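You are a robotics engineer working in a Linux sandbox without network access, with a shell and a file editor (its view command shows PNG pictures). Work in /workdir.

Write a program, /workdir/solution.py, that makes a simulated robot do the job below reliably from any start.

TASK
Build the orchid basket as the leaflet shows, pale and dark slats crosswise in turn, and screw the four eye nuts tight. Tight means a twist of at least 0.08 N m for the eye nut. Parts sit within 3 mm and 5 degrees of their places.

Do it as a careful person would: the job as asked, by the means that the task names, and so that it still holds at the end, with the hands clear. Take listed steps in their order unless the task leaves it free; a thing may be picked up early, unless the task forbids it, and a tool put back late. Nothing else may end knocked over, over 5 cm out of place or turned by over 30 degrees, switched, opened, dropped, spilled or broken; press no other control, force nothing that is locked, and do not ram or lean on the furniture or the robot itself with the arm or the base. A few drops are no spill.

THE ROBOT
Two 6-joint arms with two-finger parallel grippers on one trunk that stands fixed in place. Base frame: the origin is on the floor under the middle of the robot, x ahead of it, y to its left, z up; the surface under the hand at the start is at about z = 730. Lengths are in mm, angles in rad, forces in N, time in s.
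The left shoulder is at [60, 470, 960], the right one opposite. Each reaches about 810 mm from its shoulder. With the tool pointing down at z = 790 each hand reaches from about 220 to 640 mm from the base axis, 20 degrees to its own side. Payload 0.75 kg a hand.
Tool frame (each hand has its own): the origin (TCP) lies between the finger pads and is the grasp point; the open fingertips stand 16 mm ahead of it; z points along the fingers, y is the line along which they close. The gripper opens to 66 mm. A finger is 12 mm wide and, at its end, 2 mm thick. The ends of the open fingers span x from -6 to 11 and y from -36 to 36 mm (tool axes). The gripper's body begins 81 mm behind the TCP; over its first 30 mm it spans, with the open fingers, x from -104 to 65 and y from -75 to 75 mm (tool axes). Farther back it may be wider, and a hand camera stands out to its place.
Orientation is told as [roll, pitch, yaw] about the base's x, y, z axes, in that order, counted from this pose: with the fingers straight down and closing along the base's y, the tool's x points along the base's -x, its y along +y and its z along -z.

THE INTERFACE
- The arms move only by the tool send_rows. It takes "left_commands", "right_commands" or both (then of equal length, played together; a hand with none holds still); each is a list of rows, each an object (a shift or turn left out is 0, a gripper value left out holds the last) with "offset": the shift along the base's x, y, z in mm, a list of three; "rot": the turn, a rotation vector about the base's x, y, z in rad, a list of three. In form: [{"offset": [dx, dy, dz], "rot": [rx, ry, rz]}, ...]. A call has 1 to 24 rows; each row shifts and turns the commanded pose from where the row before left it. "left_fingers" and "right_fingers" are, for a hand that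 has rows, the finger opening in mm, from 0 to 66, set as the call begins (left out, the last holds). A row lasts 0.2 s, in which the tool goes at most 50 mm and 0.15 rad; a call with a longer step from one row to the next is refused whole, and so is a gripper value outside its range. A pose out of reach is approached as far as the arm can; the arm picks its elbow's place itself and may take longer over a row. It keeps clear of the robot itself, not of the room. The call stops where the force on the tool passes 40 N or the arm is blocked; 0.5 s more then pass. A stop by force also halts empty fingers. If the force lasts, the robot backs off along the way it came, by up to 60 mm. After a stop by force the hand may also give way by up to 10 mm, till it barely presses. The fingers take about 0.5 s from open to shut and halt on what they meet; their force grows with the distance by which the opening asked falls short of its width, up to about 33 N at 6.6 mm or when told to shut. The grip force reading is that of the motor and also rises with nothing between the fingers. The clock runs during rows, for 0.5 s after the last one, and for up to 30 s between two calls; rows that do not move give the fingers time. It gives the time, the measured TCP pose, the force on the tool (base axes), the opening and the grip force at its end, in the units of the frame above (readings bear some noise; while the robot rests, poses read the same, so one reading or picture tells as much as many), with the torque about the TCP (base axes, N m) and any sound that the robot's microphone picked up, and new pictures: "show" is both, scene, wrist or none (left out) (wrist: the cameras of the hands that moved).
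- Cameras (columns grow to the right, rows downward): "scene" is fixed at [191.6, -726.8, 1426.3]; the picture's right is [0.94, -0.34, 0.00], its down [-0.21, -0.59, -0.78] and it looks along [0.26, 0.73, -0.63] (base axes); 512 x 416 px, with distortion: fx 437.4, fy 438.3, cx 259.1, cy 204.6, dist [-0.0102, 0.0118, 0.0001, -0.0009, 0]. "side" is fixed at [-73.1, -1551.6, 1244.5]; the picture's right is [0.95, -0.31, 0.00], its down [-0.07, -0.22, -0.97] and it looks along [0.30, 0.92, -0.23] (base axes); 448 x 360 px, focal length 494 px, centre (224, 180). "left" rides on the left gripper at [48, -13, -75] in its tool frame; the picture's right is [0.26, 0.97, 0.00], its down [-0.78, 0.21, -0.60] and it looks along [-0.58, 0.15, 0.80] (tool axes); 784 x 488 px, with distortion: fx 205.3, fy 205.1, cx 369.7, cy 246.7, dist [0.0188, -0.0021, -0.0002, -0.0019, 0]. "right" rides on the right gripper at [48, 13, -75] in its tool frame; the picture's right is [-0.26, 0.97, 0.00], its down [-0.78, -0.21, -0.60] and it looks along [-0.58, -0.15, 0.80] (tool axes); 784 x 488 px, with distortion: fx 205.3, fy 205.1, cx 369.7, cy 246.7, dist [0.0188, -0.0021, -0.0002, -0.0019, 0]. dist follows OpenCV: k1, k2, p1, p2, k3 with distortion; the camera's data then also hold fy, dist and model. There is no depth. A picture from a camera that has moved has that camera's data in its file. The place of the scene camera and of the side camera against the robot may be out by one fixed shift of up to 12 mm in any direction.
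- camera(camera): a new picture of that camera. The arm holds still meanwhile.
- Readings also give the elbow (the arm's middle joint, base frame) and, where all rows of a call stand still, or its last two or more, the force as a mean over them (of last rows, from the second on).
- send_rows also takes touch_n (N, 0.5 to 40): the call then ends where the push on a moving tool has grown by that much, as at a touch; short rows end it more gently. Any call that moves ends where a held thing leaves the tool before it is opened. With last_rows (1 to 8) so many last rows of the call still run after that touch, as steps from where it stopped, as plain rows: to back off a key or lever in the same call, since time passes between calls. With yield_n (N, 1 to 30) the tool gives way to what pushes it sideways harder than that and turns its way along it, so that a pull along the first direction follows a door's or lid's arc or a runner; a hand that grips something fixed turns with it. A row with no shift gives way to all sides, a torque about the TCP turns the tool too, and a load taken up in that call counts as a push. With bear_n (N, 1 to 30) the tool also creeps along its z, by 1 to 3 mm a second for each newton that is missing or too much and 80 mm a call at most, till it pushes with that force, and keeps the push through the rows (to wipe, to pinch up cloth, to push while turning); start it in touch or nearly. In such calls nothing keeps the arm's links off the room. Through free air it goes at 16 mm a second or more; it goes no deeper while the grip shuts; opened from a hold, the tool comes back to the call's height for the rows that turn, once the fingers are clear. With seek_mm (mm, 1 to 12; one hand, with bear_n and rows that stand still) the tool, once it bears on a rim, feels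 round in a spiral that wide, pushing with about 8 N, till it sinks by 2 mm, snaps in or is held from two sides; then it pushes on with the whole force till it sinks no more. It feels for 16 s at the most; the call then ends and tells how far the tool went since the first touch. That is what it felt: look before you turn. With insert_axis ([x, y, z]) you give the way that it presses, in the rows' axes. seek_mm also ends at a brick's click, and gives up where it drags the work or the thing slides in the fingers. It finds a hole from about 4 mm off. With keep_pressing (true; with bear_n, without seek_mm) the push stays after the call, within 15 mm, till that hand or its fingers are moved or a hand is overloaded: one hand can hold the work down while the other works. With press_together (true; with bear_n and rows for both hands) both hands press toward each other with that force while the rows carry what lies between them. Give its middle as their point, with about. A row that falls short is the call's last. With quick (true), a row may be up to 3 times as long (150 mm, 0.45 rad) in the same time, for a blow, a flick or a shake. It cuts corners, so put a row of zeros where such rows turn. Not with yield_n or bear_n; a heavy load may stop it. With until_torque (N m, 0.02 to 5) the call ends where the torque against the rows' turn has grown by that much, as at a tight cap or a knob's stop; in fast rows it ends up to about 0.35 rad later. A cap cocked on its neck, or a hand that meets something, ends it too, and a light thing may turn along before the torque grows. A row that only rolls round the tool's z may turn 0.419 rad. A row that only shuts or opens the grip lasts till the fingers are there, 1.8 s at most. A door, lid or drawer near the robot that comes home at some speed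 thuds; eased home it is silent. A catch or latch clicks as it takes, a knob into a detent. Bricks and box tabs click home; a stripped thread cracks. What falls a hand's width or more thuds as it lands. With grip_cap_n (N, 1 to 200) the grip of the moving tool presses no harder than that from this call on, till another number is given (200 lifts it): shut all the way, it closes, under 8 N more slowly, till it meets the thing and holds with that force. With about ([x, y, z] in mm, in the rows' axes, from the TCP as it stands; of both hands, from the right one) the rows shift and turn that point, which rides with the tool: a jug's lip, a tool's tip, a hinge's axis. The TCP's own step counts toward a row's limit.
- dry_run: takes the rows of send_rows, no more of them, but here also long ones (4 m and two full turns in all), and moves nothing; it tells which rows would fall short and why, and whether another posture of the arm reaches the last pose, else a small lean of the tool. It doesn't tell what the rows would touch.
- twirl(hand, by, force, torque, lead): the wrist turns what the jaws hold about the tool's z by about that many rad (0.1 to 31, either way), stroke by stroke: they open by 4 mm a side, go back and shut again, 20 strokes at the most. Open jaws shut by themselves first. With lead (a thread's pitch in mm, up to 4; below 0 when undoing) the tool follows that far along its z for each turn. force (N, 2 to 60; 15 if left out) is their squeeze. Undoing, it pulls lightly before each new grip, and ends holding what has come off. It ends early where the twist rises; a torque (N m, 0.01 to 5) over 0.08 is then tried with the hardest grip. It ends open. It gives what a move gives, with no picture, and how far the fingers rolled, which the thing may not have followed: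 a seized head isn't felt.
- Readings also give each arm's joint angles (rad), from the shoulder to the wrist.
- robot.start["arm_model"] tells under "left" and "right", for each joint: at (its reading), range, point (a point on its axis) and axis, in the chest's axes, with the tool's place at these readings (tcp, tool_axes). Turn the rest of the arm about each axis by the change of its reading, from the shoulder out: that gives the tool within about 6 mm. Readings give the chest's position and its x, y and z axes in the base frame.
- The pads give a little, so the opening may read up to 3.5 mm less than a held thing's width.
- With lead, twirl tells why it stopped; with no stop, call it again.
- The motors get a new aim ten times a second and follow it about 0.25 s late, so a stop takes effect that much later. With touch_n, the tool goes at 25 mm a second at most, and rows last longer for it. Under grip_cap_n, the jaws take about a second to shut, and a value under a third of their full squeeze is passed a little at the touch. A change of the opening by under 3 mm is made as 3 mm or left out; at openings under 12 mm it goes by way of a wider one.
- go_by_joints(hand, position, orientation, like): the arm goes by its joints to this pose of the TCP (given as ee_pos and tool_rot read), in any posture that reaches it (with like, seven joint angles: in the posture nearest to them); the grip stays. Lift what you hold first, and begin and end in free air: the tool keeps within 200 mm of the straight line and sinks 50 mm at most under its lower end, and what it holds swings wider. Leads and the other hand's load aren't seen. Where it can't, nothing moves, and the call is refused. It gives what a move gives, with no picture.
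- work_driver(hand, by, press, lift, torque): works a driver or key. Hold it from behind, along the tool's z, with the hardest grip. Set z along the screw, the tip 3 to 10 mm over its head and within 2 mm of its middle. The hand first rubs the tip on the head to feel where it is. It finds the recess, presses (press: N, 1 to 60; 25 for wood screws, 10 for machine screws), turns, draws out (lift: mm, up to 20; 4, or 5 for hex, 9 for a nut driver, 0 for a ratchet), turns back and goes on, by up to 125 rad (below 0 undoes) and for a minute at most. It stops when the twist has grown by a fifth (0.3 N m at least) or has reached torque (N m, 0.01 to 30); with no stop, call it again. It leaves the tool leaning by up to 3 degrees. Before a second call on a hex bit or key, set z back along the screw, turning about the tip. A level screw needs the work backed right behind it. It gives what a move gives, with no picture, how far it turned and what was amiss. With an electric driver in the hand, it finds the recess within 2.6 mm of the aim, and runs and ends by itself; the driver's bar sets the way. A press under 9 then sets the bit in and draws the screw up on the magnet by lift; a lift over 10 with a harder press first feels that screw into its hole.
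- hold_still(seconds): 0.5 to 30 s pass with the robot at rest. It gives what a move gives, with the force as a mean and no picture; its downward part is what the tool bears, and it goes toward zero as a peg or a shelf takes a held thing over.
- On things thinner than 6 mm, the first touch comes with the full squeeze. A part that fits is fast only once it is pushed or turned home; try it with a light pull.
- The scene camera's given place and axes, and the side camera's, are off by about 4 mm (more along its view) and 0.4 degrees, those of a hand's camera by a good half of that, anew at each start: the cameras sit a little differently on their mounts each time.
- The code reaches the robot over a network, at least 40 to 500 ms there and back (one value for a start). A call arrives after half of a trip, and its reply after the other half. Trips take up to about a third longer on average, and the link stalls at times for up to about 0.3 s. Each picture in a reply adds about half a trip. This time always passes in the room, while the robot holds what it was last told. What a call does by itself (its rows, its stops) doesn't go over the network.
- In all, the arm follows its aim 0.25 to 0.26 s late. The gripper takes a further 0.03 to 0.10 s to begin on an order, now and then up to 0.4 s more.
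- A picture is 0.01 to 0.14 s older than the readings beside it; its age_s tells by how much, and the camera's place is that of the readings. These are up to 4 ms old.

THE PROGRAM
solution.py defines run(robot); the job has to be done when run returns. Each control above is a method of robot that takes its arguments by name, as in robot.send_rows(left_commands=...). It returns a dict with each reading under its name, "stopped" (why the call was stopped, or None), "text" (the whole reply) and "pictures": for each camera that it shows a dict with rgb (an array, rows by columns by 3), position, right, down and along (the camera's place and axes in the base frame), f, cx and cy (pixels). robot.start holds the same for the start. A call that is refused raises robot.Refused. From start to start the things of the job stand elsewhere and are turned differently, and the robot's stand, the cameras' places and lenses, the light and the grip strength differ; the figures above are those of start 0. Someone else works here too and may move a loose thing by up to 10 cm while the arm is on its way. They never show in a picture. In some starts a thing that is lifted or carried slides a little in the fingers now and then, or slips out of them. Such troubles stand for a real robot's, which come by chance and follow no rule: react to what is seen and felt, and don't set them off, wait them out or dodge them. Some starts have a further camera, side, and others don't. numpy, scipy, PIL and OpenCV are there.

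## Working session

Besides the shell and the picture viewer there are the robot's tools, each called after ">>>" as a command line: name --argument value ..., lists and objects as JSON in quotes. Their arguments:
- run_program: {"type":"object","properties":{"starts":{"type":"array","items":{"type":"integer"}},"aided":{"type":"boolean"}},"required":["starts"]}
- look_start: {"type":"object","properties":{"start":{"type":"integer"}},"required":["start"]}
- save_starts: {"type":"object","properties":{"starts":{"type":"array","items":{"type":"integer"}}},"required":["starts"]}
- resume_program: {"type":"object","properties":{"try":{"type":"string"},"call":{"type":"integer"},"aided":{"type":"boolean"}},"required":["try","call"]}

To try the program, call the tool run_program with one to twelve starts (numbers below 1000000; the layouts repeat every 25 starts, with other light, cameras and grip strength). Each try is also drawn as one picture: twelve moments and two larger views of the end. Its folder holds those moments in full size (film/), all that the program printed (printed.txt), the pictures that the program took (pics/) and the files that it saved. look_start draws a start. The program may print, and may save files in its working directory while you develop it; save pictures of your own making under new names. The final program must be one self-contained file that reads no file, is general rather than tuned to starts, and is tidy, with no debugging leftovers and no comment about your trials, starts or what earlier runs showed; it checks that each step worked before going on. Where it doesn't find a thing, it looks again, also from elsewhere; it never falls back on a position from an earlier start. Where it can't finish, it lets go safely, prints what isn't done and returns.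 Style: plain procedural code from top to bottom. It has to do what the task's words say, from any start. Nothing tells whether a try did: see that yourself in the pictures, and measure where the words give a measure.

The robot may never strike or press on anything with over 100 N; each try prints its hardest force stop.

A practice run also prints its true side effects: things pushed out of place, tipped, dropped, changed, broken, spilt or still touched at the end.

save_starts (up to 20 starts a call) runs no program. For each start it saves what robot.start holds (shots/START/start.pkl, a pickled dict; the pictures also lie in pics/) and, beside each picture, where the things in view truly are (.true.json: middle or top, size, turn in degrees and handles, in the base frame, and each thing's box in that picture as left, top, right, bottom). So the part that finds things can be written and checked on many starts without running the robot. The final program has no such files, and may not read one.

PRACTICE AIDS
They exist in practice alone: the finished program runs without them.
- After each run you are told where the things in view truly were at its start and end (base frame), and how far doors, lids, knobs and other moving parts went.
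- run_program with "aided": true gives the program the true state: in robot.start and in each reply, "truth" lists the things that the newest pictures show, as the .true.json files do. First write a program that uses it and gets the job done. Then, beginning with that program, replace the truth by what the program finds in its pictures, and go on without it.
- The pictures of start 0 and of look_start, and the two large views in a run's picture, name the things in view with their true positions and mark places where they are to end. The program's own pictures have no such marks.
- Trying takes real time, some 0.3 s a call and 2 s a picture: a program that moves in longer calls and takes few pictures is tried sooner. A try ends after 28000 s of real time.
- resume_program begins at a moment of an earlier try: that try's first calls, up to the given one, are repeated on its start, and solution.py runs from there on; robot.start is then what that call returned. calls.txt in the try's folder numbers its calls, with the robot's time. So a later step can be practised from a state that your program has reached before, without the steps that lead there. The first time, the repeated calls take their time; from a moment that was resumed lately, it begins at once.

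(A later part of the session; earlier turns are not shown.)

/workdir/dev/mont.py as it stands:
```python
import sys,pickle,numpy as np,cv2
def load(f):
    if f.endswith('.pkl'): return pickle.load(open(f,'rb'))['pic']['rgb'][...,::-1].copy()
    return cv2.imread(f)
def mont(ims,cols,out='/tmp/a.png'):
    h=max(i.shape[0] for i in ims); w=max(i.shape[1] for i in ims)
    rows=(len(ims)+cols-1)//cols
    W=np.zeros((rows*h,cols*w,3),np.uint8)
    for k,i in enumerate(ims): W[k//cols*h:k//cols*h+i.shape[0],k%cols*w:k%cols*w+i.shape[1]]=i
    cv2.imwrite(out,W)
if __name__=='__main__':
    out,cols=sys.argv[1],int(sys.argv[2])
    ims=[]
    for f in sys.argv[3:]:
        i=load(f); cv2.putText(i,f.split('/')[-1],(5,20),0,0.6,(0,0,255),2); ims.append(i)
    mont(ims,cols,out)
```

```bash
cd /workdir; cat src/p5_act.py
```

```text
# ---------------------------------------------------------------- picking and placing

HOVER = shift(z=50)
PARKED = (270, 440, 980, 0.0, 0.0)
IN_HAND = {'pale': np.array([3, 0.7, 3, 0.004, 0.05, 0.006]), 'dark': np.array([3, 0.7, 3, 0.004, 0.05, 0.006]),
           'base': np.array([5, 5, 5, 0.05, 0.05, 0.05]), 'nut': np.array([2, 0.7, 2, 0.03, 0.15, 0.1])}
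NEAR_MAT = np.array([20, 20, 0.4, 0.001, 0.001, 0.2])
PROPPED = np.array([20, 20, 1, 0.015, 0.015, 0.2])


def mirrored(hand, x, y, z, yaw, lean):
    side = 1 if hand == 'left' else -1
    return hand_pose(x, side * y, z, side * yaw, lean)


def route(hand, end):
    """A clear way from where the hand is."""
    held, width = W.held, W.reply[hand + '_grip_width'] + 3
    beads = obstacles(held.thing) if held else obstacles()
    way = way_to(hand, tool(hand), end, width, beads, held and (held.thing.kind, held.grip))
    if not way:
        print('no way', tool(hand), end)  #D
        raise Trouble('there is no clear way')
    return way


def park(hand):
    here, end = tool(hand), mirrored(hand, *PARKED)
    if norm(here[:3, 3] - end[:3, 3]) > 25:
        way = None if W.base is None else way_to(hand, here, end, 44, obstacles())
        go(hand, *way or [raised(hand, here, 940), end])


def scenery(but):
    """The blocks that may hide this thing."""
    return loose_slats(but) + (basket() if but.kind != 'base' else [])


def sight(view, thing):
    """Corrects the pose of a thing that lies about."""
    others = scenery(thing)
    start, spread = (thing.pose, PROPPED) if is_propped(thing) else (resting(thing), NEAR_MAT)
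    if thing.kind == 'nut':
        T, met = find_nut([view], *apply(start, [0, 0, 18])[:2], others)
        T = min((T, T @ rot(z=np.pi)), key=lambda T: norm(turn_of(inv(start) @ T)))
    elif thing.kind == 'base':
        T, met, _ = fit_blocks([view], start, BASE + W.built, others, spread)
        if met < 0.58 or norm(T[:2, 3] - start[:2, 3]) > 4:
            print('wide', round(met, 2), rel(T, start))  #D
            T, met, _ = fit_basket_around([view], start, tool(view.hand)[:3, 3], others, spread)
    else:
        guesses = [start @ shift(x) for x in (0, -5, 5, -10, 10, -15, 15)]
        T, met, holes = fit_slat_near(view, guesses, thing.kind, others, spread)
        met *= holes > 0.3 or on_side(start)
    print('sight', thing.kind, T[:3, 3], rel(T, thing.pose), round(met, 2))  #D
    if met < (0.45 if thing.kind == 'base' else 0.55):
        raise Trouble('a part is not where it was')
    set_pose(thing, T)


def set_pose(thing, T):
    thing.pose = T
    if thing.kind == 'base':
        W.base = T


def check_surroundings(view, T):
    """Makes sure that nothing unknown lies on the mat near T."""
    points = T[:3, 3] * [1, 1, 0] + np.moveaxis(np.mgrid[-120:121:2, -120:121:2, :1][..., 0], 0, -1) + [0, 0, MAT_Z + 7]
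    pixels, eye = project(view, points), view.pose[:3, 3]
    strange = ((sample(sum(share_of(view, kind) for kind in ('pale', 'dark', 'nut')), pixels) > 0.7)
               & (sample(view.free, pixels) > 0.99) & (slant(view, points) < 1.4)
               & (np.abs(apply(inv(W.mat), points))[..., :2] < MAT - 18).all(-1))
    nuts = [t.pose for t in W.things if t.kind == 'nut'] + [W.base @ shift(*RODS[n][:2], ROD_TOP - 7) for n in W.turns]
    known = (basket() + loose_slats() + [block('nut', pose @ shift(z=17), np.array([14, 14, 18.])) for pose in nuts]
             + [block('rod', W.base @ shift(*rod[:2], ROD_TOP / 2), np.array([1, 1, ROD_TOP / 2])) for rod in RODS])
    strange[strange] = cast_rays(eye, points[strange] - eye, [block(b.kind, b.pose, b.half + 5) for b in known])[0] == 'none'
    area = 4 * cv2.erode(strange.astype(np.uint8), np.ones((2, 2), np.uint8)).sum()
    if area: print('strange', area)  #D
    if area > 120 and W.setbacks < 2:
        raise Trouble('something has been moved')


def is_gripping(hand, size):
    return size - 4.5 < W.reply[hand + '_grip_width'] < size + 2.5


def check_held(view):
    """Finds how the thing now sits in the fingers."""
    held, thing = W.held, W.held.thing
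    if not is_gripping(held.hand, held.grasp.size):
        print(F(held.hand))  #D
        raise Trouble('a part has slipped out')
    here = tool(held.hand)
    T, spread, others = here @ held.first, IN_HAND[thing.kind], scenery(thing)
    if thing.kind == 'nut':
        T, met = fit_nut([nut_patch(view, T, [])], T, spread, axes=here)
    elif thing.kind == 'base':
        T, met, _ = fit_blocks([view], T, BASE, others, spread, FAR[1:])
    else:
        guesses = [here @ held.grip] + [T @ shift(x, 0, z) for z in (0, -4) for x in (0, -4, 4, -8, 8, -12, 12)]
        T, met, _ = fit_slat_near(view, guesses, thing.kind, others, spread, here)
    print('held', thing.kind, rel(inv(here) @ T, held.first), round(met, 2), F(held.hand))  #D
    if met < 0.45:
        raise Trouble('a part sits askew in the fingers')
    thing.pose, held.grip = T, inv(here) @ T


def pick(hand, thing, grasp):
    """Takes a thing up after a last look at it from close by; tells whether this grasp still suited it."""
    print('== pick', hand, thing.kind, thing.pose[:3, 3], 'lean', grasp.lean, grasp.tool[:3, 3])  #D
    park(HANDS[hand == 'left'])
    view = look(hand, *route(hand, HOVER @ thing.pose @ grasp.tool), fingers=grasp.width)
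    for attempt in range(3):
        before = thing.pose @ grasp.tool
        sight(view, thing)
        T = thing.pose @ grasp.tool
        check_surroundings(view, T)
        if norm(turn_of(inv(before) @ T)) > 0.5 or not can_work(hand, T, grasp.width, obstacles(thing), -2):
            print('REPLAN')  #D
            go(hand, shift(z=30) @ tool(hand), speed=20)
            return False
        if attempt and norm(T[:3, 3] - before[:3, 3]) < 2:
            break
        settle(hand, shift(z=20) @ T, 0.6 if grasp.size < 10 else 1)
        view = look(hand)
    step_to(hand, T)
    miss = apply(inv(tool(hand)), T[:3, 3])
    set_fingers(hand, 0)
    grip = shift(miss[0], 0, miss[2]) @ inv(grasp.hold)
    print('closed', miss, rel(tool(hand), T), F(hand))  #D
    if not is_gripping(hand, grasp.size):
        set_fingers(hand, grasp.width)
        raise Trouble('the fingers have missed a part')
    W.held = SimpleNamespace(hand=hand, thing=thing, grasp=grasp, grip=grip, first=grip, origin=thing.pose)
    outward = shift(x=overhang(thing)) @ T
    go(hand, *[shift(z=20) @ T, shift(z=20) @ outward] if overhang(thing) else [], HOVER @ outward, speed=25)
    return True


def put_back():
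    """Sets the held thing down where it came from, or else at a free place."""
    held, hand, thing = W.held, W.held.hand, W.held.thing
    thing.pose = held.origin
    beads, places = obstacles(thing), [] if overhang(thing) or is_propped(thing) else [held.origin]
    if thing.kind != 'base':
        places += free_places(thing, beads, np.r_[heading(thing), np.arange(8) * np.pi / 4])
    place = next((place for place in places if can_work(hand, place @ held.grasp.hold, held.grasp.width, beads, -2)), held.origin)
    go(hand, raised(hand, tool(hand), tool(hand)[2, 3] + 20), speed=10)
    go(hand, *route(hand, HOVER @ place @ held.grasp.hold), speed=25)
    set_down(place @ held.grasp.hold)
    set_pose(thing, place)


def release(hand, width):
    """Opens the fingers, draws them out from under a slat that leans on one, and lifts them; gives the view from there."""
    T, W.held = tool(hand), None
    set_fingers(hand, width)
    if abs(T[2, 1]) > 0.6:
        T = T @ shift(z=-25)
        go(hand, T, speed=10)
    return look(hand, HOVER @ T, speed=25)


def set_down(T):
    """Lowers the held thing, with the hand over T, till it is on the mat however it has slid."""
    held = W.held
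    if held.thing.kind == 'nut':
        beads = placed(T @ held.grip, nut_beads())
        T = shift(z=MAT_Z - (beads[:, 2] - beads[:, 3]).min()) @ T
    else:
        T = shift(z=(T @ inv(held.grasp.hold))[2, 3] - (T @ held.grip)[2, 3]) @ T
    settle(held.hand, shift(z=16) @ T, 1.5)
    step_to(held.hand, T)
    print('down', rel(tool(held.hand), T), F(held.hand))  #D


def put(T, place, width):
    """Carries the held thing till the hand is over T, and leaves it on the mat at this place."""
    hand, thing = W.held.hand, W.held.thing
    print('== put', place[:3, 3], round(yaw_of(place), 2))  #D
    view = look(hand, *route(hand, HOVER @ T), speed=20 if thing.kind == 'base' else 35)
    set_pose(thing, thing.pose)
    check_held(view)
    check_surroundings(view, place)
    set_down(T)
    set_pose(thing, place)
    sight(release(hand, width), thing)


def move_thing(thing, plan):
    hand, grasp, place = plan
    if pick(hand, thing, grasp):
        put(place @ grasp.hold, place, grasp.width)


def turn_up(thing, grasp):
    """Stands a lying nut on its collar, with the hand leaning the other way, or tips a slat off its side."""
    plan = plan_standing(thing, inv(grasp.tool), dict(TURN_UP)[grasp.lean]) if thing.kind == 'nut' else plan_tipping(thing, grasp)
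    if not plan:
        raise Trouble('there is no room to turn a part the right way up')
    if pick('left', thing, grasp):
        put(*plan, 44 if thing.kind == 'nut' else 20)


# ---------------------------------------------------------------- fitting slats

HOLES = np.array([[-HOLE, 0, -SLAT[2]], [HOLE, 0, -SLAT[2]]])


def seat_for(grasp):
    """The next slat's seat in the base's frame, turned so that the left hand can best bring it there."""
    seat, beads = SEATS[len(W.built)].pose, obstacles()
    height = max(0, ROD_TOP + 31 - seat[2, 3])
    fitting = [T for T in (seat, seat @ rot(z=np.pi))
               if all(is_clear('left', shift(z=z) @ W.base @ T @ grasp.tool, grasp.width, beads, 3) for z in (height - 20, height + 20))
               and reachable('left', W.base @ T @ grasp.tool, 3)]
    if not fitting:
        raise Trouble('the basket is out of reach')
    return min(fitting, key=lambda T: abs(joints_for('left', W.base @ T @ grasp.tool)[5]))


def seat_gaps(views, seat):
    """How high the ends of a slat stand over this seat, and how well a slat fits there."""
    pose = W.base @ seat.pose
    T, met, _ = fit_blocks(views, pose, [block(seat.kind, shift())], basket() + loose_slats(), 
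                           np.array([0.5, 0.5, 4, 0.01, 0.04, 0.004]), NEAR, pose)
    gaps = apply(inv(pose) @ T, HOLES) - HOLES
    print('seated', gaps.ravel(), round(met, 2))  #D
    return gaps[:, 2], met


def fit_slat(slat, grasp):
    """Threads the slat onto its pins or rods and lowers it into its seat."""
    seat = seat_for(grasp)
    if not pick('left', slat, grasp):
        return
    print('== slat', len(W.built))  #D
    held, tips = W.held, (PIN_TOP if len(W.built) < 2 else ROD_TOP) + SLAT[2] - seat[2, 3]

    def over(height):
        return W.base @ shift(z=height) @ seat @ shift(x=aside) @ inv(held.grip)

    def is_threaded():
        step_to('left', over(tips - 3))
        print('lag', tool('left')[2, 3] - over(tips - 3)[2, 3], F('left')[0])  #D
        if tool('left')[2, 3] - over(tips - 3)[2, 3] > 3:
            return False
        step_to('left', over(max(tips - 9, 0)))
        view = look('left')
        try:
            check_held(view)
            sight(view, base_thing())
        except Trouble:
            return False
        gaps = apply(inv(W.base @ seat) @ slat.pose, HOLES) - HOLES
        print('gaps', gaps[:, :2].ravel(), gaps[:, 2] - tips)  #D
        return gaps[:, 2].max() < max(tips - 4.5, 2.5) and np.abs(gaps[:, :2]).max() < 3

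    for aside in (0, 1, -1, 0):
        beads, above = obstacles(slat), W.base @ shift(z=tips + 24) @ seat @ grasp.tool
        above = next((T for T in (above @ shift(y=22), above @ shift(y=-40)) if is_clear('left', T, 20, beads, 12)), above)
        view = look('left', *route('left', above), speed=35)
        check_held(view)
        sight(view, base_thing())
        check_surroundings(view, W.base)
        slid = inv(grasp.tool) @ inv(held.grip)
        if abs(slid[2, 3]) > 7 or norm(turn_of(slid)) > 0.2:
            raise Trouble('a slat has slid in the fingers')
        settle('left', over(tips + 12), 1.5, apply(held.grip, HOLES))
        settle('left', over(tips + 4), 0.4, apply(held.grip, HOLES))
        if is_threaded():
            break
        print('MISS', len(W.built))  #D
        go('left', shift(z=33) @ tool('left'), speed=10)
    else:
        raise Trouble('a slat does not go on')
    W.held, W.things = None, [t for t in W.things if t is not slat]
    low = next((z for z in np.arange(1, tips - 9, 2) if is_clear('left', over(z), grasp.width, beads, 4)), None)
    if low is not None:
        go('left', over(low), speed=12)
        print('lowered', low, rel(tool('left'), over(low)), F('left'))  #D
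    gaps, met = seat_gaps([release('left', grasp.width)], SEATS[len(W.built)])
    if met < 0.4 or gaps.max() > 6:
        raise Trouble('a slat is not in its seat')
    W.built.append(SEATS[len(W.built)])


# ---------------------------------------------------------------- fitting nuts

FIRST_ROLL, LAST_ROLL, FORK, FREE_TURNING, TIGHT = -2.6, 2.7, 10., 43., 0.15
LIFTED = np.array([3, 3, 3, 0.03, 0.03, 0.03])


def rod_top(rod):
    return apply(W.base, RODS[rod] + [0, 0, ROD_TOP])


def over_rod(rod, height, roll, point=(0, 0, 0)):
    """The hand upright, with its wrist at this roll and this point of the tool so high over the rod."""
    T = hand_pose(*rod_top(rod) + [0, 0, height + point[2]])
    T = T @ rot(z=roll - joints_for('left', T)[5])
    return shift(*rod_top(rod) + [0, 0, height] - apply(T, point)) @ T


def roll_to(roll, step, **options):
    """Rolls the left wrist to this angle; tells whether it went all the way."""
    angle = roll - read_joints('left')[5]
    count = int(abs(angle) / step) + 1
    if send('left', [W.command['left'] @ rot(z=angle * (k + 1) / count) for k in range(count)], **options):
        return True
    stay('left')
    return False


def has_caught(rod):
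    """Tells by a light pull whether the thread has caught the held nut, so that the basket comes along."""
    def rod_in_tool():
        T = fit_blocks([look('left')], W.base, BASE + W.built, [], LIFTED)[0]
        return apply(inv(tool('left')) @ T, RODS[rod] + [0, 0, ROD_TOP])

    before, T = rod_in_tool(), tool('left')
    go('left', shift(z=9) @ T, speed=5, rest=2)
    drift, rise = rod_in_tool() - before, tool('left')[2, 3] - T[2, 3]
    print('pull', tool('left')[:3, 3] - T[:3, 3], drift, F('left'))  #D
    step_to('left', T)
    return drift[2] < max(2, 0.5 * rise)


def start_nut(nut, grasp):
    """Sets a standing nut on a bare rod and gives it its first turn."""
    rod = max(set(range(4)) - set(W.turns), key=lambda n: norm(rod_top(n) - SHOULDER['left']))
    if not pick('left', nut, grasp):
        return
    print('== start nut', rod)  #D
    held = W.held

    def over(height):
        return over_rod(rod, height, FIRST_ROLL, held.grip[:3, 3])

    def gap_in(view):
        check_held(view)
        sight(view, base_thing())
        print('nut gap', nut.pose[:3, 3] - rod_top(rod), nut.pose[:3, 2])  #D
        return nut.pose[:3, 3] - rod_top(rod)

    for attempt in range(4):
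        gap_in(look('left', *route('left', over(25) @ shift(x=-12)), speed=35))
        if held.grip[2, 2] > -np.cos(0.08) or norm(held.grip[:3, 3] - inv(grasp.tool)[:3, 3]) > 4:
            raise Trouble('a nut has slid in the fingers')
        settle('left', over(12), 1.5, [held.grip[:3, 3]])
        settle('left', over(4), 0.4, [held.grip[:3, 3]])
        step_to('left', over(-3))
        print('lag', tool('left')[2, 3] - over(-3)[2, 3], F('left')[0])  #D
        gap = gap_in(look('left'))
        if norm(gap[:2]) < 1.8 and gap[2] < 1 and roll_to(LAST_ROLL, 0.25) and has_caught(rod):
            break
        print('MISS nut')  #D
        go('left', shift(z=25) @ tool('left'), speed=10)
    else:
        raise Trouble('a nut does not go on')
    W.held, W.things, W.turns[rod] = None, [t for t in W.things if t is not nut], LAST_ROLL - FIRST_ROLL
    set_fingers('left', 40)
    go('left', over_rod(rod, 67, LAST_ROLL), speed=20)


def sight_nut_on(view, rod):
    """The wrist's roll, near its present one, at which the fingers are in line with the ring of the nut on this rod."""
    sight(view, base_thing())
    T, met = find_nut_on([view], rod)
    print('nut on', rod, T[:3, 3] - rod_top(rod), T[:3, 2], round(yaw_of(T), 2), round(met, 2), 'turned', round(W.turns[rod], 1))  #D
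    if met < 0.55 or norm((T[:3, 3] - rod_top(rod))[:2]) > 3.5:
        raise Trouble('a nut is not on its rod')
    roll = read_joints('left')[5]
    return roll + wrap(joints_for('left', T @ COLLAR_GRIP)[5] - roll, np.pi)


def straddle(rod, view, height):
    """Brings the open fingers down on both sides of the ring."""
    T = over_rod(rod, height, sight_nut_on(view, rod))
    gap = inv(T) @ tool('left')
    print('straddle', rel(tool('left'), T))  #D
    if norm(gap[:2, 3]) > 1.2 or abs(gap[2, 3]) > 2 or abs(yaw_of(gap)) > 0.15:
        settle('left', T, 0.7)
    return T


def run_down(rod, view):
    """Spins the nut down to near the slat, half a turn at a time, with the fingers as a loose fork around its ring."""
    while W.turns[rod] < FREE_TURNING:
        straddle(rod, view, 29)
        first, play = read_joints('left')[5], (FORK - 2 * RING_WIRE) / 15
        set_fingers('left', FORK)
        free = roll_to(min(first + FREE_TURNING - W.turns[rod] + play + 0.05, LAST_ROLL), 0.25, until_torque=0.12)
        turned = max(0, read_joints('left')[5] - first - play)
        W.turns[rod] = W.turns[rod] + turned if free else FREE_TURNING
        print(' turn', round(W.turns[rod], 2), F('left'), free)  #D
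        set_fingers('left', 40)
        roll = read_joints('left')[5] - play
        roll_to(roll - np.pi * (roll > 0), 0.3)
        view = look('left')
    return view


def pull_tight(rod, view):
    """Turns the clamped nut in small steps till the twist has risen, or the basket turns along; tells whether it did."""
    T = straddle(rod, view, 27)
    set_fingers('left', 0)
    if not is_gripping('left', 2 * RING_WIRE):
        print(F('left'))  #D
        raise Trouble('the fingers have missed a nut')
    yaw = yaw_of(W.base)
    step_to('left', shift(z=-PRESS) @ T)
    while read_joints('left')[5] < LAST_ROLL:
        before = read_joints('left')[5]
        roll_to(before + 0.15, 0.2)
        W.turns[rod] += read_joints('left')[5] - before
        twist = W.reply['left_torque'][2]
        sight(look('left'), base_thing())
        print(' step', round(W.turns[rod], 2), F('left'), 'yaw', round(wrap(yaw_of(W.base) - yaw), 3))  #D
        if twist > 0.06 + TIGHT or abs(wrap(yaw_of(W.base) - yaw)) > 0.04:
            return True
    return False


PRESS = 3


def tighten(rod):
    """Screws the nut on this rod down till it is tight."""
    print('== tighten', rod)  #D
    park('right')
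    view = run_down(rod, look('left', *route('left', over_rod(rod, 67, LAST_ROLL - np.pi)), fingers=40))
    while not pull_tight(rod, view):
        if W.turns[rod] > 2.5 * FREE_TURNING:
            raise Trouble('a nut does not come tight')
        set_fingers('left', 40)
        roll_to(read_joints('left')[5] - np.pi, 0.3)
        view = look('left')
    W.tight.append(rod)
    set_fingers('left', 40)
    sight_nut_on(look('left', over_rod(rod, 67, read_joints('left')[5]), speed=20), rod)
```

```bash
cd /workdir; cat src/p6_job.py; cat dev/e9.py; cat dev/e10.py; cat dev/pre.py dev/build.py
```

```text
# ---------------------------------------------------------------- the job

SURVEY = ((330, 420, 960, 0.0, 0.0), (490, 400, 930, 0.2, 0.25), (420, 330, 920, 1.3, -0.3), (400, 260, 970, -1.7, 0.1),
          (480, 170, 960, -0.3, 0.3), (400, 60, 960, -0.9, 0.15), (300, 110, 990, 0.1, -0.1))


def begin(robot):
    W.robot, W.reply = robot, robot.start
    W.calls = W.shots = 0  #D
    W.errors = {hand: np.zeros(15) for hand in HANDS}
    W.cast = {hand: (0, 0) for hand in HANDS}
    W.command = {hand: read_pose(hand) for hand in HANDS}
    W.lag = {hand: np.zeros(6) for hand in HANDS}
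    W.trim = {hand: np.zeros(6) for hand in HANDS}
    W.built, W.turns, W.tight, W.things = [], {}, [], []
    W.held = W.mat = W.base = W.site = None
    W.calibrated, W.setbacks = False, 0


def survey():
    views = []
    for hand in HANDS:
        park(hand)
    for hand in HANDS[::-1]:
        views += [look(hand, mirrored(hand, *place), fingers=66) for place in SURVEY[::-1]]
        go(hand, mirrored(hand, *PARKED))
    return views


def is_sited():
    return bool(W.built) or is_workable(W.base) and not is_propped(base_thing())


def take_stock():
    """Looks the whole mat over and finds how far the basket has got and where all loose parts are."""
    views = survey()
    if not W.calibrated:
        W.calibrated = calibrate(views) < 0.8
        if not W.calibrated:
            raise Trouble('the cameras do not agree')
        find_mat(views)
    W.things = []
    find_basket(views)
    if len(W.built) < len(SEATS):
        seat = SEATS[len(W.built)]
        gaps, met = seat_gaps(nearest_views(views, W.base @ seat.pose), seat)
        if met > 0.5 and np.abs(gaps).max() < 5:
            W.built.append(seat)
    else:
        for rod in set(range(4)) - set(W.tight):
            met = find_nut_on(views, rod)[1]
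            print('rod', rod, met)  #D
            if met > 0.45:
                W.turns.setdefault(rod, FREE_TURNING)
            else:
                W.turns.pop(rod, None)
    find_things(views)
    if not is_sited():
        choose_site()


def bring_or_use(kind, use):
    """Uses a thing of this kind if the left hand can take it as it lies, else moves one to where it can."""
    things = sorted((t for t in W.things if t.kind == kind), key=lambda t: (needs_turning(t), t.pose[1, 3]))
    if not things:
        raise Trouble('a part is missing')
    if kind != 'nut' and W.setbacks < 4:
        things = [t for t in things if not needs_turning(t)] or things
    things = things[W.setbacks // 2 % len(things):] + things[:W.setbacks // 2 % len(things)]
    for thing in things:
        grasps = list(usable('left', thing.pose, working_grasps(thing), obstacles(thing), 2))
        if grasps and not is_propped(thing) and not is_covered(thing):
            grasp = min(grasps[:2], key=lambda grasp: abs(joints_for('left', thing.pose @ grasp.tool)[5]))
            return (turn_up if needs_turning(thing) else use)(thing, grasp)
    move = plan_any(things[::-1])
    if not move:
        raise Trouble('no part of the kind needed can be taken')
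    move_thing(*move)


def clear_site():
    things, propped = in_the_way(W.site), is_propped(base_thing())
    move = plan_any(things) if things else plan_base_move()
    if not move:
        raise Trouble('the site cannot be cleared')
    move_thing(*move)
    if propped and not things:
        take_stock()


def next_step():
    if is_sited():
        W.site = W.base
    move = plan_any([t for t in W.things if is_propped(t)])
    if move:
        move_thing(*move)
        take_stock()
    elif not is_sited():
        clear_site()
    elif len(W.built) < len(SEATS):
        bring_or_use(SEATS[len(W.built)].kind, fit_slat)
    elif len(W.turns) > len(W.tight):
        tighten(min(set(W.turns) - set(W.tight)))
    else:
        bring_or_use('nut', start_nut)


def withdraw():
    """Puts back what a hand still holds, and parks both hands."""
    for hand in HANDS:
        stay(hand)
        width = W.reply[hand + '_grip_width']
        if W.held and W.held.hand == hand:
            if width > 2.5:
                put_back()
            width, W.held = W.held.grasp.width, None
        if tool(hand)[2, 3] < 930:
            set_fingers(hand, max(width, 24))
            go(hand, shift(z=40) @ tool(hand), speed=15)


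def progress():
    return len(W.built) + len(W.turns) + len(W.tight)


def run(robot):
    begin(robot)
    best = 0
    while len(W.tight) < 4 and W.setbacks < 8:
        try:
            withdraw()
            take_stock()
            idle = 0
            while len(W.tight) < 4:
                next_step()
                idle += 1
                if progress() > best:
                    best, idle, W.setbacks = progress(), 0, 0
                if idle > 12:
                    raise Trouble('the parts cannot be brought within reach')
        except (Trouble, robot.Refused) as trouble:
            W.setbacks += 1
            print('TROUBLE', trouble, W.calls)  #D
    try:
        withdraw()
        for hand in HANDS:
            park(hand)
    except (Trouble, robot.Refused):
        pass
    print('Done' if len(W.tight) == 4 else 'Not done', len(W.built), W.turns, W.tight)
def run(robot):
    global TIGHT, PRESS
    preload(robot)
    TIGHT = 0.5
    go('left', shift(z=30) @ tool('left'))
    for n in range(2):
        PRESS = (0, 4)[n]
        try:
            while len(W.tight) <= n: next_step()
        except Trouble as t:
            print('TROUBLE', t); break
def run(robot):
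    preload(robot)
    T = hand_pose(441, 150, 930)
    T = T @ rot(z=-2.6 - joints_for('left', T)[5])
    go('left', shift(z=150) @ tool('left'), T)
    def show(tag):
        print(tag, 't %.2f' % W.reply['time_s'], tool('left')[:3, 3] - T[:3, 3], (read_joints('left') - joints_for('left', T)) * 1000, F('left')[0])
    def watch():
        for k in range(3):
            W.reply = robot.hold_still(seconds=0.5); show('   still')
    for k in range(3):
        step_to('left', T, RUN_UP); show('up'); watch()
        step_to('left', T); show('at'); watch()
        step_to('left', shift(z=-7) @ T); show('down'); watch()
    for k in range(3):
        step_to('left', T, RUN_UP); step_to('left', T); show('at')
        for j in range(3):
            send('left', [W.command['left']]); show('  row')
    print(W.reply['text'])
# python3 dev/pre.py RUN N > file : a literal state for resumed experiments
import pickle,sys
d=pickle.load(open('/workdir/runs/%s/v%03d.pkl'%(sys.argv[1],int(sys.argv[2])),'rb'))
s=dict(d['state']); s['errors']=d['errors']
print('def preload(robot):\n    import pickle\n    vars(W).update(pickle.loads(%r))\n    W.robot, W.reply = robot, robot.start\n'%pickle.dumps(s))
print('call',d['call'],file=sys.stderr)
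import glob,sys,re
extra=[a for a in sys.argv[1:] if a!='final']
fs=sorted(glob.glob('/workdir/src/p[1-9]*.py'))
s=''.join(open(f).read() for f in fs)
if 'final' in sys.argv:
    s=''.join(l for l in s.splitlines(True) if not l.rstrip().endswith('#D'))
else:
    s+='\n\n'+open('/workdir/src/p0_debug.py').read()+'\nnp.set_printoptions(precision=2, suppress=True, linewidth=200)\n'
for f in extra: s+='\n\n'+open(f).read()
compile(s,'solution.py','exec')
open('/workdir/solution.py','w').write(s)
print(len(s.splitlines()),'lines')
```

```bash
cd /workdir; cat runs/022_start44/log.txt | head -80; cat runs/021_start44/log.txt | head -80
```

```text
  go left [441. 150. 930.] [-0.7   0.53  1.24  0.02  1.4  -2.6 ] [ 1.18 -1.42 -0.24]
up t 1001.30 [-4.5   3.43  3.15] [  4.87   3.63 -15.03 -14.23  44.47  17.  ] [ 2.2 -4.2 -5.1]
   still t 1002.40 [-4.5   3.64  3.74] [  4.87   3.63 -15.03 -14.23  47.47  19.  ] [ 1.7 -1.3 -4.9]
   still t 1003.50 [-4.29  3.61  4.27] [  6.87   1.63 -17.03 -14.23  47.47  19.  ] [ 4.7 -4.5 -3.6]
   still t 1004.60 [-4.49  3.53  4.68] [  6.87   1.63 -17.03 -14.23  47.47  19.  ] [ 4.8 -4.5 -3.7]
at t 1005.40 [-0.43  0.09  0.14] [-0.13  3.63 -3.03 -0.23  2.47  8.  ] [ 1.1 -1.2  4.4]
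   still t 1006.50 [-0.24 -0.02 -0.95] [-0.13  3.63 -1.03  0.77  0.47  6.  ] [ 2.2 -0.3  4.1]
   still t 1007.70 [-0.44 -0.03 -1.35] [-0.13  3.63 -1.03  0.77  0.47  6.  ] [1.1 0.1 3.8]
   still t 1008.80 [-0.64  0.09 -1.57] [-0.13  5.63 -1.03  0.77  0.47  6.  ] [ 0.  -1.4  3.3]
down t 1009.60 [-0.45  0.02 -7.65] [ -0.13   8.63  13.97   0.77 -20.53   6.  ] [ 1.5 -0.9  4.2]
   still t 1010.70 [-0.65 -0.   -8.17] [ -2.13   8.63  13.97   0.77 -20.53   6.  ] [ 1.9 -0.5  3.7]
   still t 1011.80 [-0.65 -0.02 -8.67] [ -2.13   8.63  13.97   0.77 -20.53   6.  ] [1.  0.  4.2]
   still t 1012.90 [-0.76  0.09 -8.97] [ -2.13   8.63  15.97   0.77 -21.53   6.  ] [0.  1.  4.2]
up t 1013.80 [-5.81  3.94  2.77] [  4.87  -1.37  -5.03 -14.23  39.47  17.  ] [ 0.5 -1.1 -6.5]
   still t 1014.90 [-5.6   3.94  3.46] [  4.87  -1.37  -7.03 -16.23  40.47  17.  ] [ 0.6 -1.5 -5.9]
   still t 1016.00 [-5.5   3.93  4.37] [  4.87  -3.37  -7.03 -16.23  40.47  19.  ] [ 1.2 -2.  -5.8]
   still t 1017.10 [-5.29  3.94  4.87] [  4.87  -3.37  -8.03 -16.23  40.47  19.  ] [ 1.7 -1.8 -5.2]
at t 1018.00 [-0.02  0.66 -0.36] [ 0.87  1.63 -1.03 -0.23  0.47  8.  ] [ 1.5 -1.3  4.1]
   still t 1019.10 [-0.03  0.69 -1.06] [ 0.87  3.63 -0.03 -0.23 -0.53  8.  ] [ 2.3 -0.4  4.2]
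   still t 1020.20 [-0.23  0.68 -1.36] [ 0.87  3.63 -0.03 -0.23 -0.53  8.  ] [0.4 0.8 3.8]
   still t 1021.30 [-0.24  0.78 -1.88] [-0.13  3.63  1.97 -0.23 -0.53  8.  ] [-0.1  1.1  3.4]
down t 1022.10 [-0.24  0.42 -7.56] [ -0.13   8.63  13.97  -0.23 -20.53   8.  ] [ 1.8 -0.5  4.2]
   still t 1023.20 [-0.45  0.42 -8.15] [ -0.13   8.63  15.97  -0.23 -21.53   8.  ] [ 0.6 -0.8  4.5]
   still t 1024.40 [-0.65  0.41 -8.46] [ -0.13   8.63  15.97   0.77 -21.53   8.  ] [1.3 0.4 3.9]
   still t 1025.50 [-0.85  0.5  -8.96] [ -0.13   8.63  15.97   0.77 -21.53   8.  ] [ 0.5 -0.5  3.7]
up t 1026.40 [-4.99  4.13  2.68] [  6.87  -0.37  -7.03 -16.23  39.47  19.  ] [ 0.6 -0.8 -5.7]
   still t 1027.50 [-5.4   4.05  3.58] [  6.87  -0.37  -8.03 -16.23  42.47  19.  ] [ 0.8 -1.2 -6. ]
   still t 1028.60 [-4.89  3.73  4.09] [  6.87  -1.37 -10.03 -16.23  42.47  19.  ] [ 0.9 -2.3 -5.6]
   still t 1029.70 [-4.69  3.74  4.59] [  6.87  -1.37 -10.03 -16.23  42.47  19.  ] [ 1.8 -2.1 -4.4]
at t 1030.60 [-0.13 -0.04 -0.06] [-0.13  3.63 -5.03 -0.23  4.47  8.  ] [ 1.5 -2.1  4.5]
   still t 1031.70 [-0.14  0.09 -1.46] [-0.13  5.63 -1.03 -0.23  0.47  8.  ] [ 1.7 -0.3  3.3]
   still t 1032.80 [-0.34  0.08 -1.87] [-0.13  5.63 -1.03 -0.23 -0.53  8.  ] [ 1.9 -0.3  3.9]
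   still t 1033.90 [-0.54  0.19 -1.97] [-0.13  5.63 -0.03 -0.23 -0.53  8.  ] [ 0.8 -0.5  3. ]
down t 1034.70 [-0.34 -0.08 -7.34] [ -0.13   8.63  12.97  -0.23 -20.53   6.  ] [ 1.6 -1.7  4.1]
   still t 1035.80 [-0.55 -0.19 -8.04] [ -0.13   8.63  13.97  -0.23 -20.53   6.  ] [ 1.4 -1.   3.9]
   still t 1037.00 [-0.64 -0.1  -8.34] [ -0.13   8.63  13.97  -0.23 -20.53   6.  ] [0.4 0.2 4.6]
   still t 1038.00 [-0.95 -0.09 -8.54] [ -0.13   8.63  15.97  -0.23 -20.53   6.  ] [0.8 0.6 3.8]
at t 1039.80 [-0.63 -0.03 -0.13] [-0.13 -1.37  3.97 -2.23 -4.53  8.  ] [ 1.3 -0.2  4.7]
  row t 1040.70 [-0.43 -0.01 -1.03] [-0.13 -0.37  5.97 -0.23 -7.53  8.  ] [ 1.7 -0.1  4. ]
  row t 1041.50 [-0.53 -0.02 -1.23] [-0.13 -0.37  5.97 -0.23 -7.53  8.  ] [ 0.8 -0.4  4. ]
  row t 1042.30 [-0.64 -0.02 -1.53] [-0.13 -0.37  6.97 -0.23 -7.53  8.  ] [0.5 0.3 3.3]
at t 1044.00 [-0.11  0.29  0.38] [ 2.87  1.63 -1.03 -6.23  0.47  5.  ] [ 1.6 -1.4  4.5]
  row t 1044.80 [-0.32 -0.11 -0.54] [ 0.87  3.63 -1.03 -6.23 -0.53  5.  ] [ 1.8 -0.2  3.4]
  row t 1045.70 [-0.42 -0.11 -0.84] [ 0.87  3.63 -0.03 -6.23 -0.53  5.  ] [ 1.9 -0.7  4. ]
  row t 1046.50 [-0.52 -0.11 -1.04] [ 0.87  3.63 -0.03 -6.23 -0.53  5.  ] [1.9 0.3 3.3]
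at t 1048.20 [0.3  0.48 0.08] [ 2.87 -0.37  1.97 -6.23 -4.53  6.  ] [ 2.1 -1.2  3.3]
  row t 1049.00 [ 0.4  -0.02 -1.01] [ 2.87  1.63  1.97 -6.23 -6.53  6.  ] [0.3 0.2 4.3]
  row t 1049.80 [ 0.3  -0.03 -1.31] [ 2.87  1.63  1.97 -6.23 -6.53  6.  ] [0.3 0.4 3.9]
  row t 1050.70 [ 0.19 -0.02 -1.5 ] [ 2.87  1.63  3.97 -6.23 -6.53  6.  ] [-0.1  0.6  2.9]
time_s: 1050.7
left_ee_pos: [439.6, 154.5, 927.4]
left_tool_rot: [-0.004, -0.028, 1.89]
left_force: [-0.1, 0.6, 2.9]
left_mean force: [0.38, 0.01, 3.46]
left_torque: [0.14, 0.25, -0.01]
left_grip_width: 23.9
left_finger_force: 0.0
left_joint angles: [0.7, 0.534, 0.0, 1.241, -0.017, 1.389, 2.594]
left_elbow: [216.0, 338.0, 1188.0]
right_ee_pos: [270.8, -442.7, 982.2]
right_tool_rot: [-0.019, -0.019, 0.094]
right_force: [0.2, -0.2, 0.1]
right_mean force: [0.37, -0.03, 0.07]
right_torque: [0.01, 0.03, -0.06]
right_grip_width: 29.8
right_finger_force: 0.0
right_joint angles: [0.148, -0.468, 0.0, 2.283, -0.021, 1.309, 0.059]
right_elbow: [-21.0, -482.0, 1255.2]
left joints allow a turn about the tool's z of: [5.585, -0.349]
chest position: [-0.2, -0.0, 960.0]
chest axes: [[1.0, 0.0, 0.0], [0.0, 1.0, 0.0], [0.0, 0.0, 1.0]]
  go left [344.43 400.55 852.03] [-0.25  0.04  2.29  0.04  0.81 -2.33] [ 1.22 -0.89  2.46]
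== pick left nut [341.86 400.29 739.54] lean 0.0 [ 0.  0. 18.]
  go left [341.64 400.18 807.54] [-0.25  0.17  2.33  0.04  0.66 -2.34] [ 1.83 -0.98 -1.99]
[v148 call 606 t=1000 cpu=1]
sight nut [343.43 402.04 739.01] [ -0.8    2.2   -0.56 -12.31   1.34 -12.75] 0.88
  settle [-2.09  0.19 -1.94] [ 1.66  5.55  2.14 -7.91  0.32  8.84]
  settle [-0.15  0.63 -0.24] [ 0.5   0.42  0.68  4.3  -0.51 -2.57]
[v149 call 611 t=1004 cpu=1]
sight nut [343.63 401.99 739.03] [ 0.13  0.16  0.02  4.47 -0.27 13.98] 0.86
closed [ 0.86 -0.65  0.03] [-0.43  1.35  0.14 -1.05 -5.11  5.89] (array([-1.9,  0.6, 12.6]), array([-0.11,  0.01,  0.01]), 16.7, 32.7)
  go left [343.55 401.93 807.03] [-0.24  0.18  2.32  0.03  0.67 -2.32] [ 0.81 -0.6   1.52]
== start nut 3
  go left [441.09 159.13 900.78] [-0.69  0.54  1.33  0.02  1.3  -2.59] [ 0.29 -1.31  1.12]
[v150 call 615 t=1012 cpu=2]
held nut [  0.6    0.16   2.26  10.8    9.23 -42.83] 0.87 (array([-10.1,   8.5,  -1.2]), array([-0.15, -0.26, -0.05]), 16.7, 32.9)
sight base [371.83 218.5  738.72] [ 0.13 -0.58 -0.28  1.03 -1.89 -0.04] 0.7
nut gap [-2.32  9.48 28.46] [-0.01 -0.01  1.  ]
  settle [ 0.93 -0.27  2.36] [-0.55 -3.13 -2.81  3.2   1.21 -3.22]
  settle [0.73 0.06 2.98] [-0.17 -5.96  0.    2.91  0.28  0.7 ]
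  settle [ 0.6  -0.01  0.09] [ 0.63 -1.36  2.08  0.12 -4.69 -5.79]
  settle [-0.14  0.33 -0.04] [-0.93 -0.92  1.76  2.99 -0.7   0.8 ]
lag 3.0554295890309504 [ 1.7  0.1 11.3]
[v151 call 625 t=1020 cpu=2]
held nut [   1.77    0.43    2.48   23.63  -50.58 -362.83] 0.89 (array([ 1.7,  0.1, 11.3]), array([ 0.16,  0.34, -0.05]), 15.8, 33.0)
sight base [371.63 219.32 739.  ] [-0.83 -0.2   0.28  0.42 -0.83 -0.91] 0.77
nut gap [ 1.29 -1.8  -0.11] [-0.03  0.04  1.  ]
MISS nut
  go left [444.1  148.35 898.5 ] [-0.7   0.57  1.27  0.03  1.32 -2.6 ] [-0.7  -0.02 -4.88]
  go left [439.11 161.62 898.61] [-0.69  0.53  1.35  0.02  1.29 -2.58] [ 0.79 -1.06  0.51]
[v152 call 627 t=1025 cpu=2]
held nut [   1.37    0.48    2.51   33.85  -66.79 -379.8 ] 0.89 (array([12.2, -9.9, -1.5]), array([ 0.16,  0.26, -0.01]), 15.8, 32.7)
sight base [369.6  220.61 738.47] [-1.3  -2.02 -0.53  0.54 -1.57 -3.83] 0.77
nut gap [-0.62  9.46 25.94] [-0.04  0.07  1.  ]
  settle [ 0.13  0.28 -0.09] [ 1.24  1.86 -2.97 -1.6   3.85  1.28]
  settle [-0.06  0.35 -0.07] [ 0.62  0.83 -1.2  -0.51  2.58  1.87]
lag 1.312817980706427 [0.8 1.2 5.9]
[v153 call 633 t=1029 cpu=2]
held nut [  -1.32    0.78    5.16   37.99 -132.49 -301.54] 0.89 (array([0.8, 1.2, 5.9]), array([ 0.1 ,  0.18, -0.05]), 15.8, 33.0)
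sight base [371.7  218.04 738.76] [  2.57   2.1    0.29   0.34   2.57 -22.17] 0.74
nut gap [-0.65  7.78  0.83] [-0.06  0.12  0.99]
MISS nut
  go left [440.91 151.69 896.51] [-0.7   0.56  1.31  0.02  1.3  -2.6 ] [-0.5   0.28 -4.66]
  go left [437.9  155.36 895.68] [-0.7   0.54  1.34  0.02  1.29 -2.59] [ 0.33 -1.1   0.93]
[v154 call 635 t=1033 cpu=3]
held nut [  -2.03    0.78    5.43   37.05 -104.57 -317.09] 0.89 (array([ 12.9, -11.2,  -1.5]), array([0.19, 0.21, 0.03]), 15.5, 33.0)
sight base [371.57 217.84 738.71] [ 0.2  -0.13 -0.06  0.06 -0.78  0.21] 0.76
nut gap [-3.38 11.11 26.2 ] [-0.05  0.1   0.99]
TROUBLE a nut has slid in the fingers
```

```bash
cd /workdir; for s in 40 41 42 43 44 45 46 47 48 49 50 51; do echo "== $s: $(grep -c '== slat' runs/020_start$s/log.txt) slats, $(grep -c 'MISS' runs/020_start$s/log.txt) miss; $(grep TROUBLE runs/020_start$s/log.txt | cut -c9- | tr '\n' ';' | cut -c1-400)"; tail -1 runs/020_start$s/log.txt; done
```

```text
== 40: 16 slats, 0 miss; a nut is not on its rod 710;a nut is not on its rod 734;the fingers have missed a nut 771;the fingers have missed a nut 802;the fingers have missed a nut 833;the fingers have missed a nut 880;the fingers have missed a nut 1262;the base is not to be seen 1287;the fingers have missed a nut 1329;the hand met something 1334;the fingers have missed a nut 1361;the base is not to be seen 1386;the base is
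Not done 16 {3: np.float64(48.84999999999995), 1: np.float64(47.095999999999975), 0: np.float64(11.524000000000001)} [3, 1]
== 41: 0 slats, 0 miss; the hand met something 92;the hand met something 126;a part is not where it was 154;a part is not where it was 182;a part is not where it was 210;a part is not where it was 238;a part is not where it was 266;a part is not where it was 294;
Not done 0 {} []
== 42: 17 slats, 12 miss; a part is not where it was 66;the hand met something 328;the hand met something 454;the hand met something 564;a nut does not go on 870;a part is not where it was 1060;a nut does not go on 1159;a nut has slid in the fingers 1408;a nut has slid in the fingers 1465;the hand met something 1709;the hand met something 1742;
Done 16 {3: np.float64(47.68599999999998), 1: np.float64(46.86999999999999), 0: np.float64(46.693000000000005), 2: np.float64(46.91899999999999)} [3, 1, 0, 2]
== 43: 20 slats, 10 miss; a slat has slid in the fingers 211;the hand met something 250;the hand met something 283;a slat has slid in the fingers 327;a slat has slid in the fingers 387;a part is not where it was 559;the hand met something 728;a nut does not go on 1032;a nut is not on its rod 1678;the base is not to be seen 1703;a part is missing 1725;the base is not to be seen 1747;the base is not to be seen 1769;the base 
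Not done 16 {3: np.float64(47.756), 1: np.float64(46.98899999999999), 2: np.float64(46.90599999999997)} [3, 1, 2]
== 44: 16 slats, 0 miss; a part is not where it was 963;a part is not where it was 1013;
Done 16 {3: np.float64(46.48899999999999), 0: np.float64(0.466), 1: np.float64(0.28300000000000003), 2: np.float64(46.38399999999997)} [3, 0, 1, 2]
== 45: 0 slats, 0 miss; the hand met something 105;the base is not to be seen 131;the base is not to be seen 153;the base is not to be seen 175;the base is not to be seen 197;the base is not to be seen 219;the base is not to be seen 241;the base is not to be seen 263;
Not done 0 {} []
== 46: 16 slats, 4 miss; a part is not where it was 79;the hand met something 900;a part is not where it was 931;a nut is not on its rod 1016;a nut is not on its rod 1040;a nut is not on its rod 1066;a nut is not on its rod 1092;a nut is not on its rod 1118;a nut is not on its rod 1144;a nut is not on its rod 1170;a nut is not on its rod 1196;
Not done 16 {3: np.float64(47.14999999999997), 1: np.float64(5.284)} [3]
== 47: 1 slats, 1 miss; the hand met something 156;something has been moved 182;something has been moved 208;something has been moved 234;something has been moved 260;something has been moved 286;something has been moved 312;something has been moved 338;
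Not done 1 {} []
== 48: 16 slats, 20 miss; a part is not where it was 144;a nut does not go on 729;a nut does not go on 810;a nut does not go on 889;a nut does not go on 964;a part lies otherwise than it did 1583;a part lies otherwise than it did 1609;a part lies otherwise than it did 1635;a part lies otherwise than it did 1661;a part lies otherwise than it did 1687;a part lies otherwise than it did 1713;a part lies otherwise than it did 1
Not done 16 {3: np.float64(47.15399999999999), 1: np.float64(47.35399999999994), 2: np.float64(46.58199999999997)} [3, 1, 2]
== 49: 16 slats, 2 miss; a part is not where it was 40;
Done 16 {3: np.float64(46.69499999999997), 1: np.float64(47.31199999999996), 2: np.float64(46.87200000000001), 0: np.float64(46.866)} [3, 1, 2, 0]
== 50: 16 slats, 12 miss; a part is not where it was 293;the fingers have missed a nut 716;a nut does not go on 942;a nut does not go on 1017;a nut does not go on 1094;a nut is not on its rod 1200;a nut is not on its rod 1295;the fingers have missed a nut 1615;the base is not to be seen 1640;the base is not to be seen 1662;the base is not to be seen 1684;the base is not to be seen 1706;the base is not to be seen 1728;
Done 16 {3: np.float64(46.83999999999998), 1: np.float64(47.05399999999998), 2: np.float64(46.939), 0: np.float64(48.47399999999999)} [3, 1, 2, 0]
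== 51: 17 slats, 4 miss; a part is not where it was 69;the hand met something 173;the hand met something 277;the hand met something 559;the hand met something 1151;a part is not where it was 1182;a nut does not go on 1289;the hand met something 1331;a nut is not on its rod 1429;
Done 16 {3: np.float64(47.35099999999997), 1: np.float64(46.527999999999984), 0: np.float64(47.17099999999998), 2: np.float64(46.883999999999986)} [3, 1, 0, 2]
```

```bash
cd /workdir; cat dev/env.py; cat dev/show.py; cat dev/crop.py; ls runs/021_start44
```

```text
import glob,pickle,json,time,sys,os
for _f in sorted(glob.glob('/workdir/src/p*.py')): exec(compile(open(_f).read(),_f,'exec'))
np.set_printoptions(precision=2,suppress=True,linewidth=200)
sys.path.insert(0,'/workdir/dev')
from mont import mont
def reset():
    W.errors={h:np.zeros(15) for h in HANDS}; W.cast={h:(0,0) for h in HANDS}; W.base=None; W.turns={}
reset()
def oldview(f):
    d=pickle.load(open(f,"rb")); W.reply=d['st']; return make_view(d['h'],d['pic'],read_joints(d['h']))
def bgr(v): return np.clip(v.image[...,::-1],0,255).astype(np.uint8).copy()
def newview(f,cal=False):
    d=pickle.load(open(f,"rb")); W.reply=d['st']; d['pic']['rgb']=cv2.imdecode(d['pic']['rgb'],1)
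    if cal: W.errors=d['errors']
    for k,v in d.get('state',{}).items(): setattr(W,k,v)
    v=make_view(d['h'],d['pic'],read_joints(d['h'])); v.st=d['st']; return v
def surveyviews(run,n=14):
    reset(); 
    if os.path.exists(run+'/err.pkl'): W.errors=pickle.load(open(run+'/err.pkl','rb'))
    else: W.errors=pickle.load(open(sorted(glob.glob(run+'/v*.pkl'))[n],'rb'))['errors']
    return [newview(f) for f in sorted(glob.glob(run+'/v*.pkl'))[:n]]
def draw(v,blocks=(),others=(),nuts=(),k=2):
    im=cv2.resize(bgr(v),None,fx=k,fy=k,interpolation=cv2.INTER_CUBIC)
    f=lambda p:(int((p[0]+.5)*k),int((p[1]+.5)*k))
    if blocks:
        e=visible_edges(v,list(blocks),list(others))
        if len(e.points):
            q,o,th,off=seek_edges(v,e,np.eye(4),2)
            for p,t,d in zip(project(v,e.points),th,off): cv2.circle(im,f(p),1,(0,255,0) if t and abs(d)<.5 else (0,255,255) if t and abs(d)<1 else (0,0,255),-1)
    for T in nuts:
        b=nut_beads()
        for p in project(v,apply(T,b[:,:3])): cv2.circle(im,f(p),1,(255,0,0),-1)
    return im
def survey_at(run,last,n=14):
    vs=[newview('/workdir/runs/%s/v%03d.pkl'%(run,k),True) for k in range(last-n+1,last+1)]
    return vs
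def topimage(vs,z):
    pts=map_points(z,1); tot=0; wt=1e-6
    for v in vs:
        px=project(v,pts); w=(sample(v.free,px)>0.99)*np.exp(-8*slant(v,pts)**2)
        tot=tot+sample(v.image,px)*w[...,None]; wt=wt+w
    return np.clip(tot/wt[...,None],0,255).astype(np.uint8)[...,::-1].copy()
# python3 dev/show.py RUN n n n ... : montage of kept views with the model drawn in
exec(open('/workdir/dev/env.py').read())
args=sys.argv[2:]; crop=None; plain='plain' in args; cols=2
for a in args:
    if ',' in a: crop=list(map(int,a.split(',')))
    if a.startswith('c'): cols=int(a[1:])
ims=[]
for n in [a for a in args if a.isdigit()]:
    v=newview('/workdir/runs/%s/v%03d.pkl'%(sys.argv[1],int(n)),True); k=2 if crop else 1
    im=draw(v,() if plain else basket()+loose_slats(),(),() if plain else [t.pose for t in W.things if t.kind=='nut'],k) if W.base is not None else bgr(v)
    if crop: im=im[2*crop[1]:2*crop[3],2*crop[0]:2*crop[2]].copy()
    cv2.putText(im,n,(5,20),0,0.6,(0,0,255),2); ims.append(im)
cv2.imwrite('/tmp/a.png',np.vstack([np.hstack((ims+[ims[0]*0]*5)[i:i+cols]) for i in range(0,len(ims),cols)]))
# python3 dev/crop.py RUN x0,y0,x1,y1 zoom cols [mask|brass] n n n
exec(open('/workdir/dev/env.py').read())
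run=sys.argv[1]; x0,y0,x1,y1=map(int,sys.argv[2].split(',')); k=int(sys.argv[3]); cols=int(sys.argv[4]); ims=[]
for a in sys.argv[5:]:
    if not a[0].isdigit(): continue
    r,n=(run,a) if ':' not in a else (run[:-2]+a.split(':')[0],a.split(':')[1])
    v=newview('/workdir/runs/%s/v%03d.pkl'%(r,int(n)),True); im=bgr(v)
    if 'mask' in sys.argv: im[...,2]=np.where(v.free<0.5,160,im[...,2])
    if 'brass' in sys.argv: im=np.hstack([im[y0:y1,x0:x1],np.dstack([(share_of(v,'nut')*255).astype(np.uint8)[y0:y1,x0:x1]]*3)])
    else: im=im[y0:y1,x0:x1]
    im=cv2.resize(im,None,fx=k,fy=k,interpolation=cv2.INTER_CUBIC)
    cv2.putText(im,a,(5,20),0,0.6,(0,0,255),2); ims.append(im)
cv2.imwrite('/tmp/a.png',np.vstack([np.hstack((ims+[ims[0]*0]*8)[i:i+cols]) for i in range(0,len(ims),cols)]))
calls.txt
film
film.png
log.txt
pics
printed.txt
solution.py
v148.pkl
v149.pkl
v150.pkl
v151.pkl
v152.pkl
v153.pkl
v154.pkl
```

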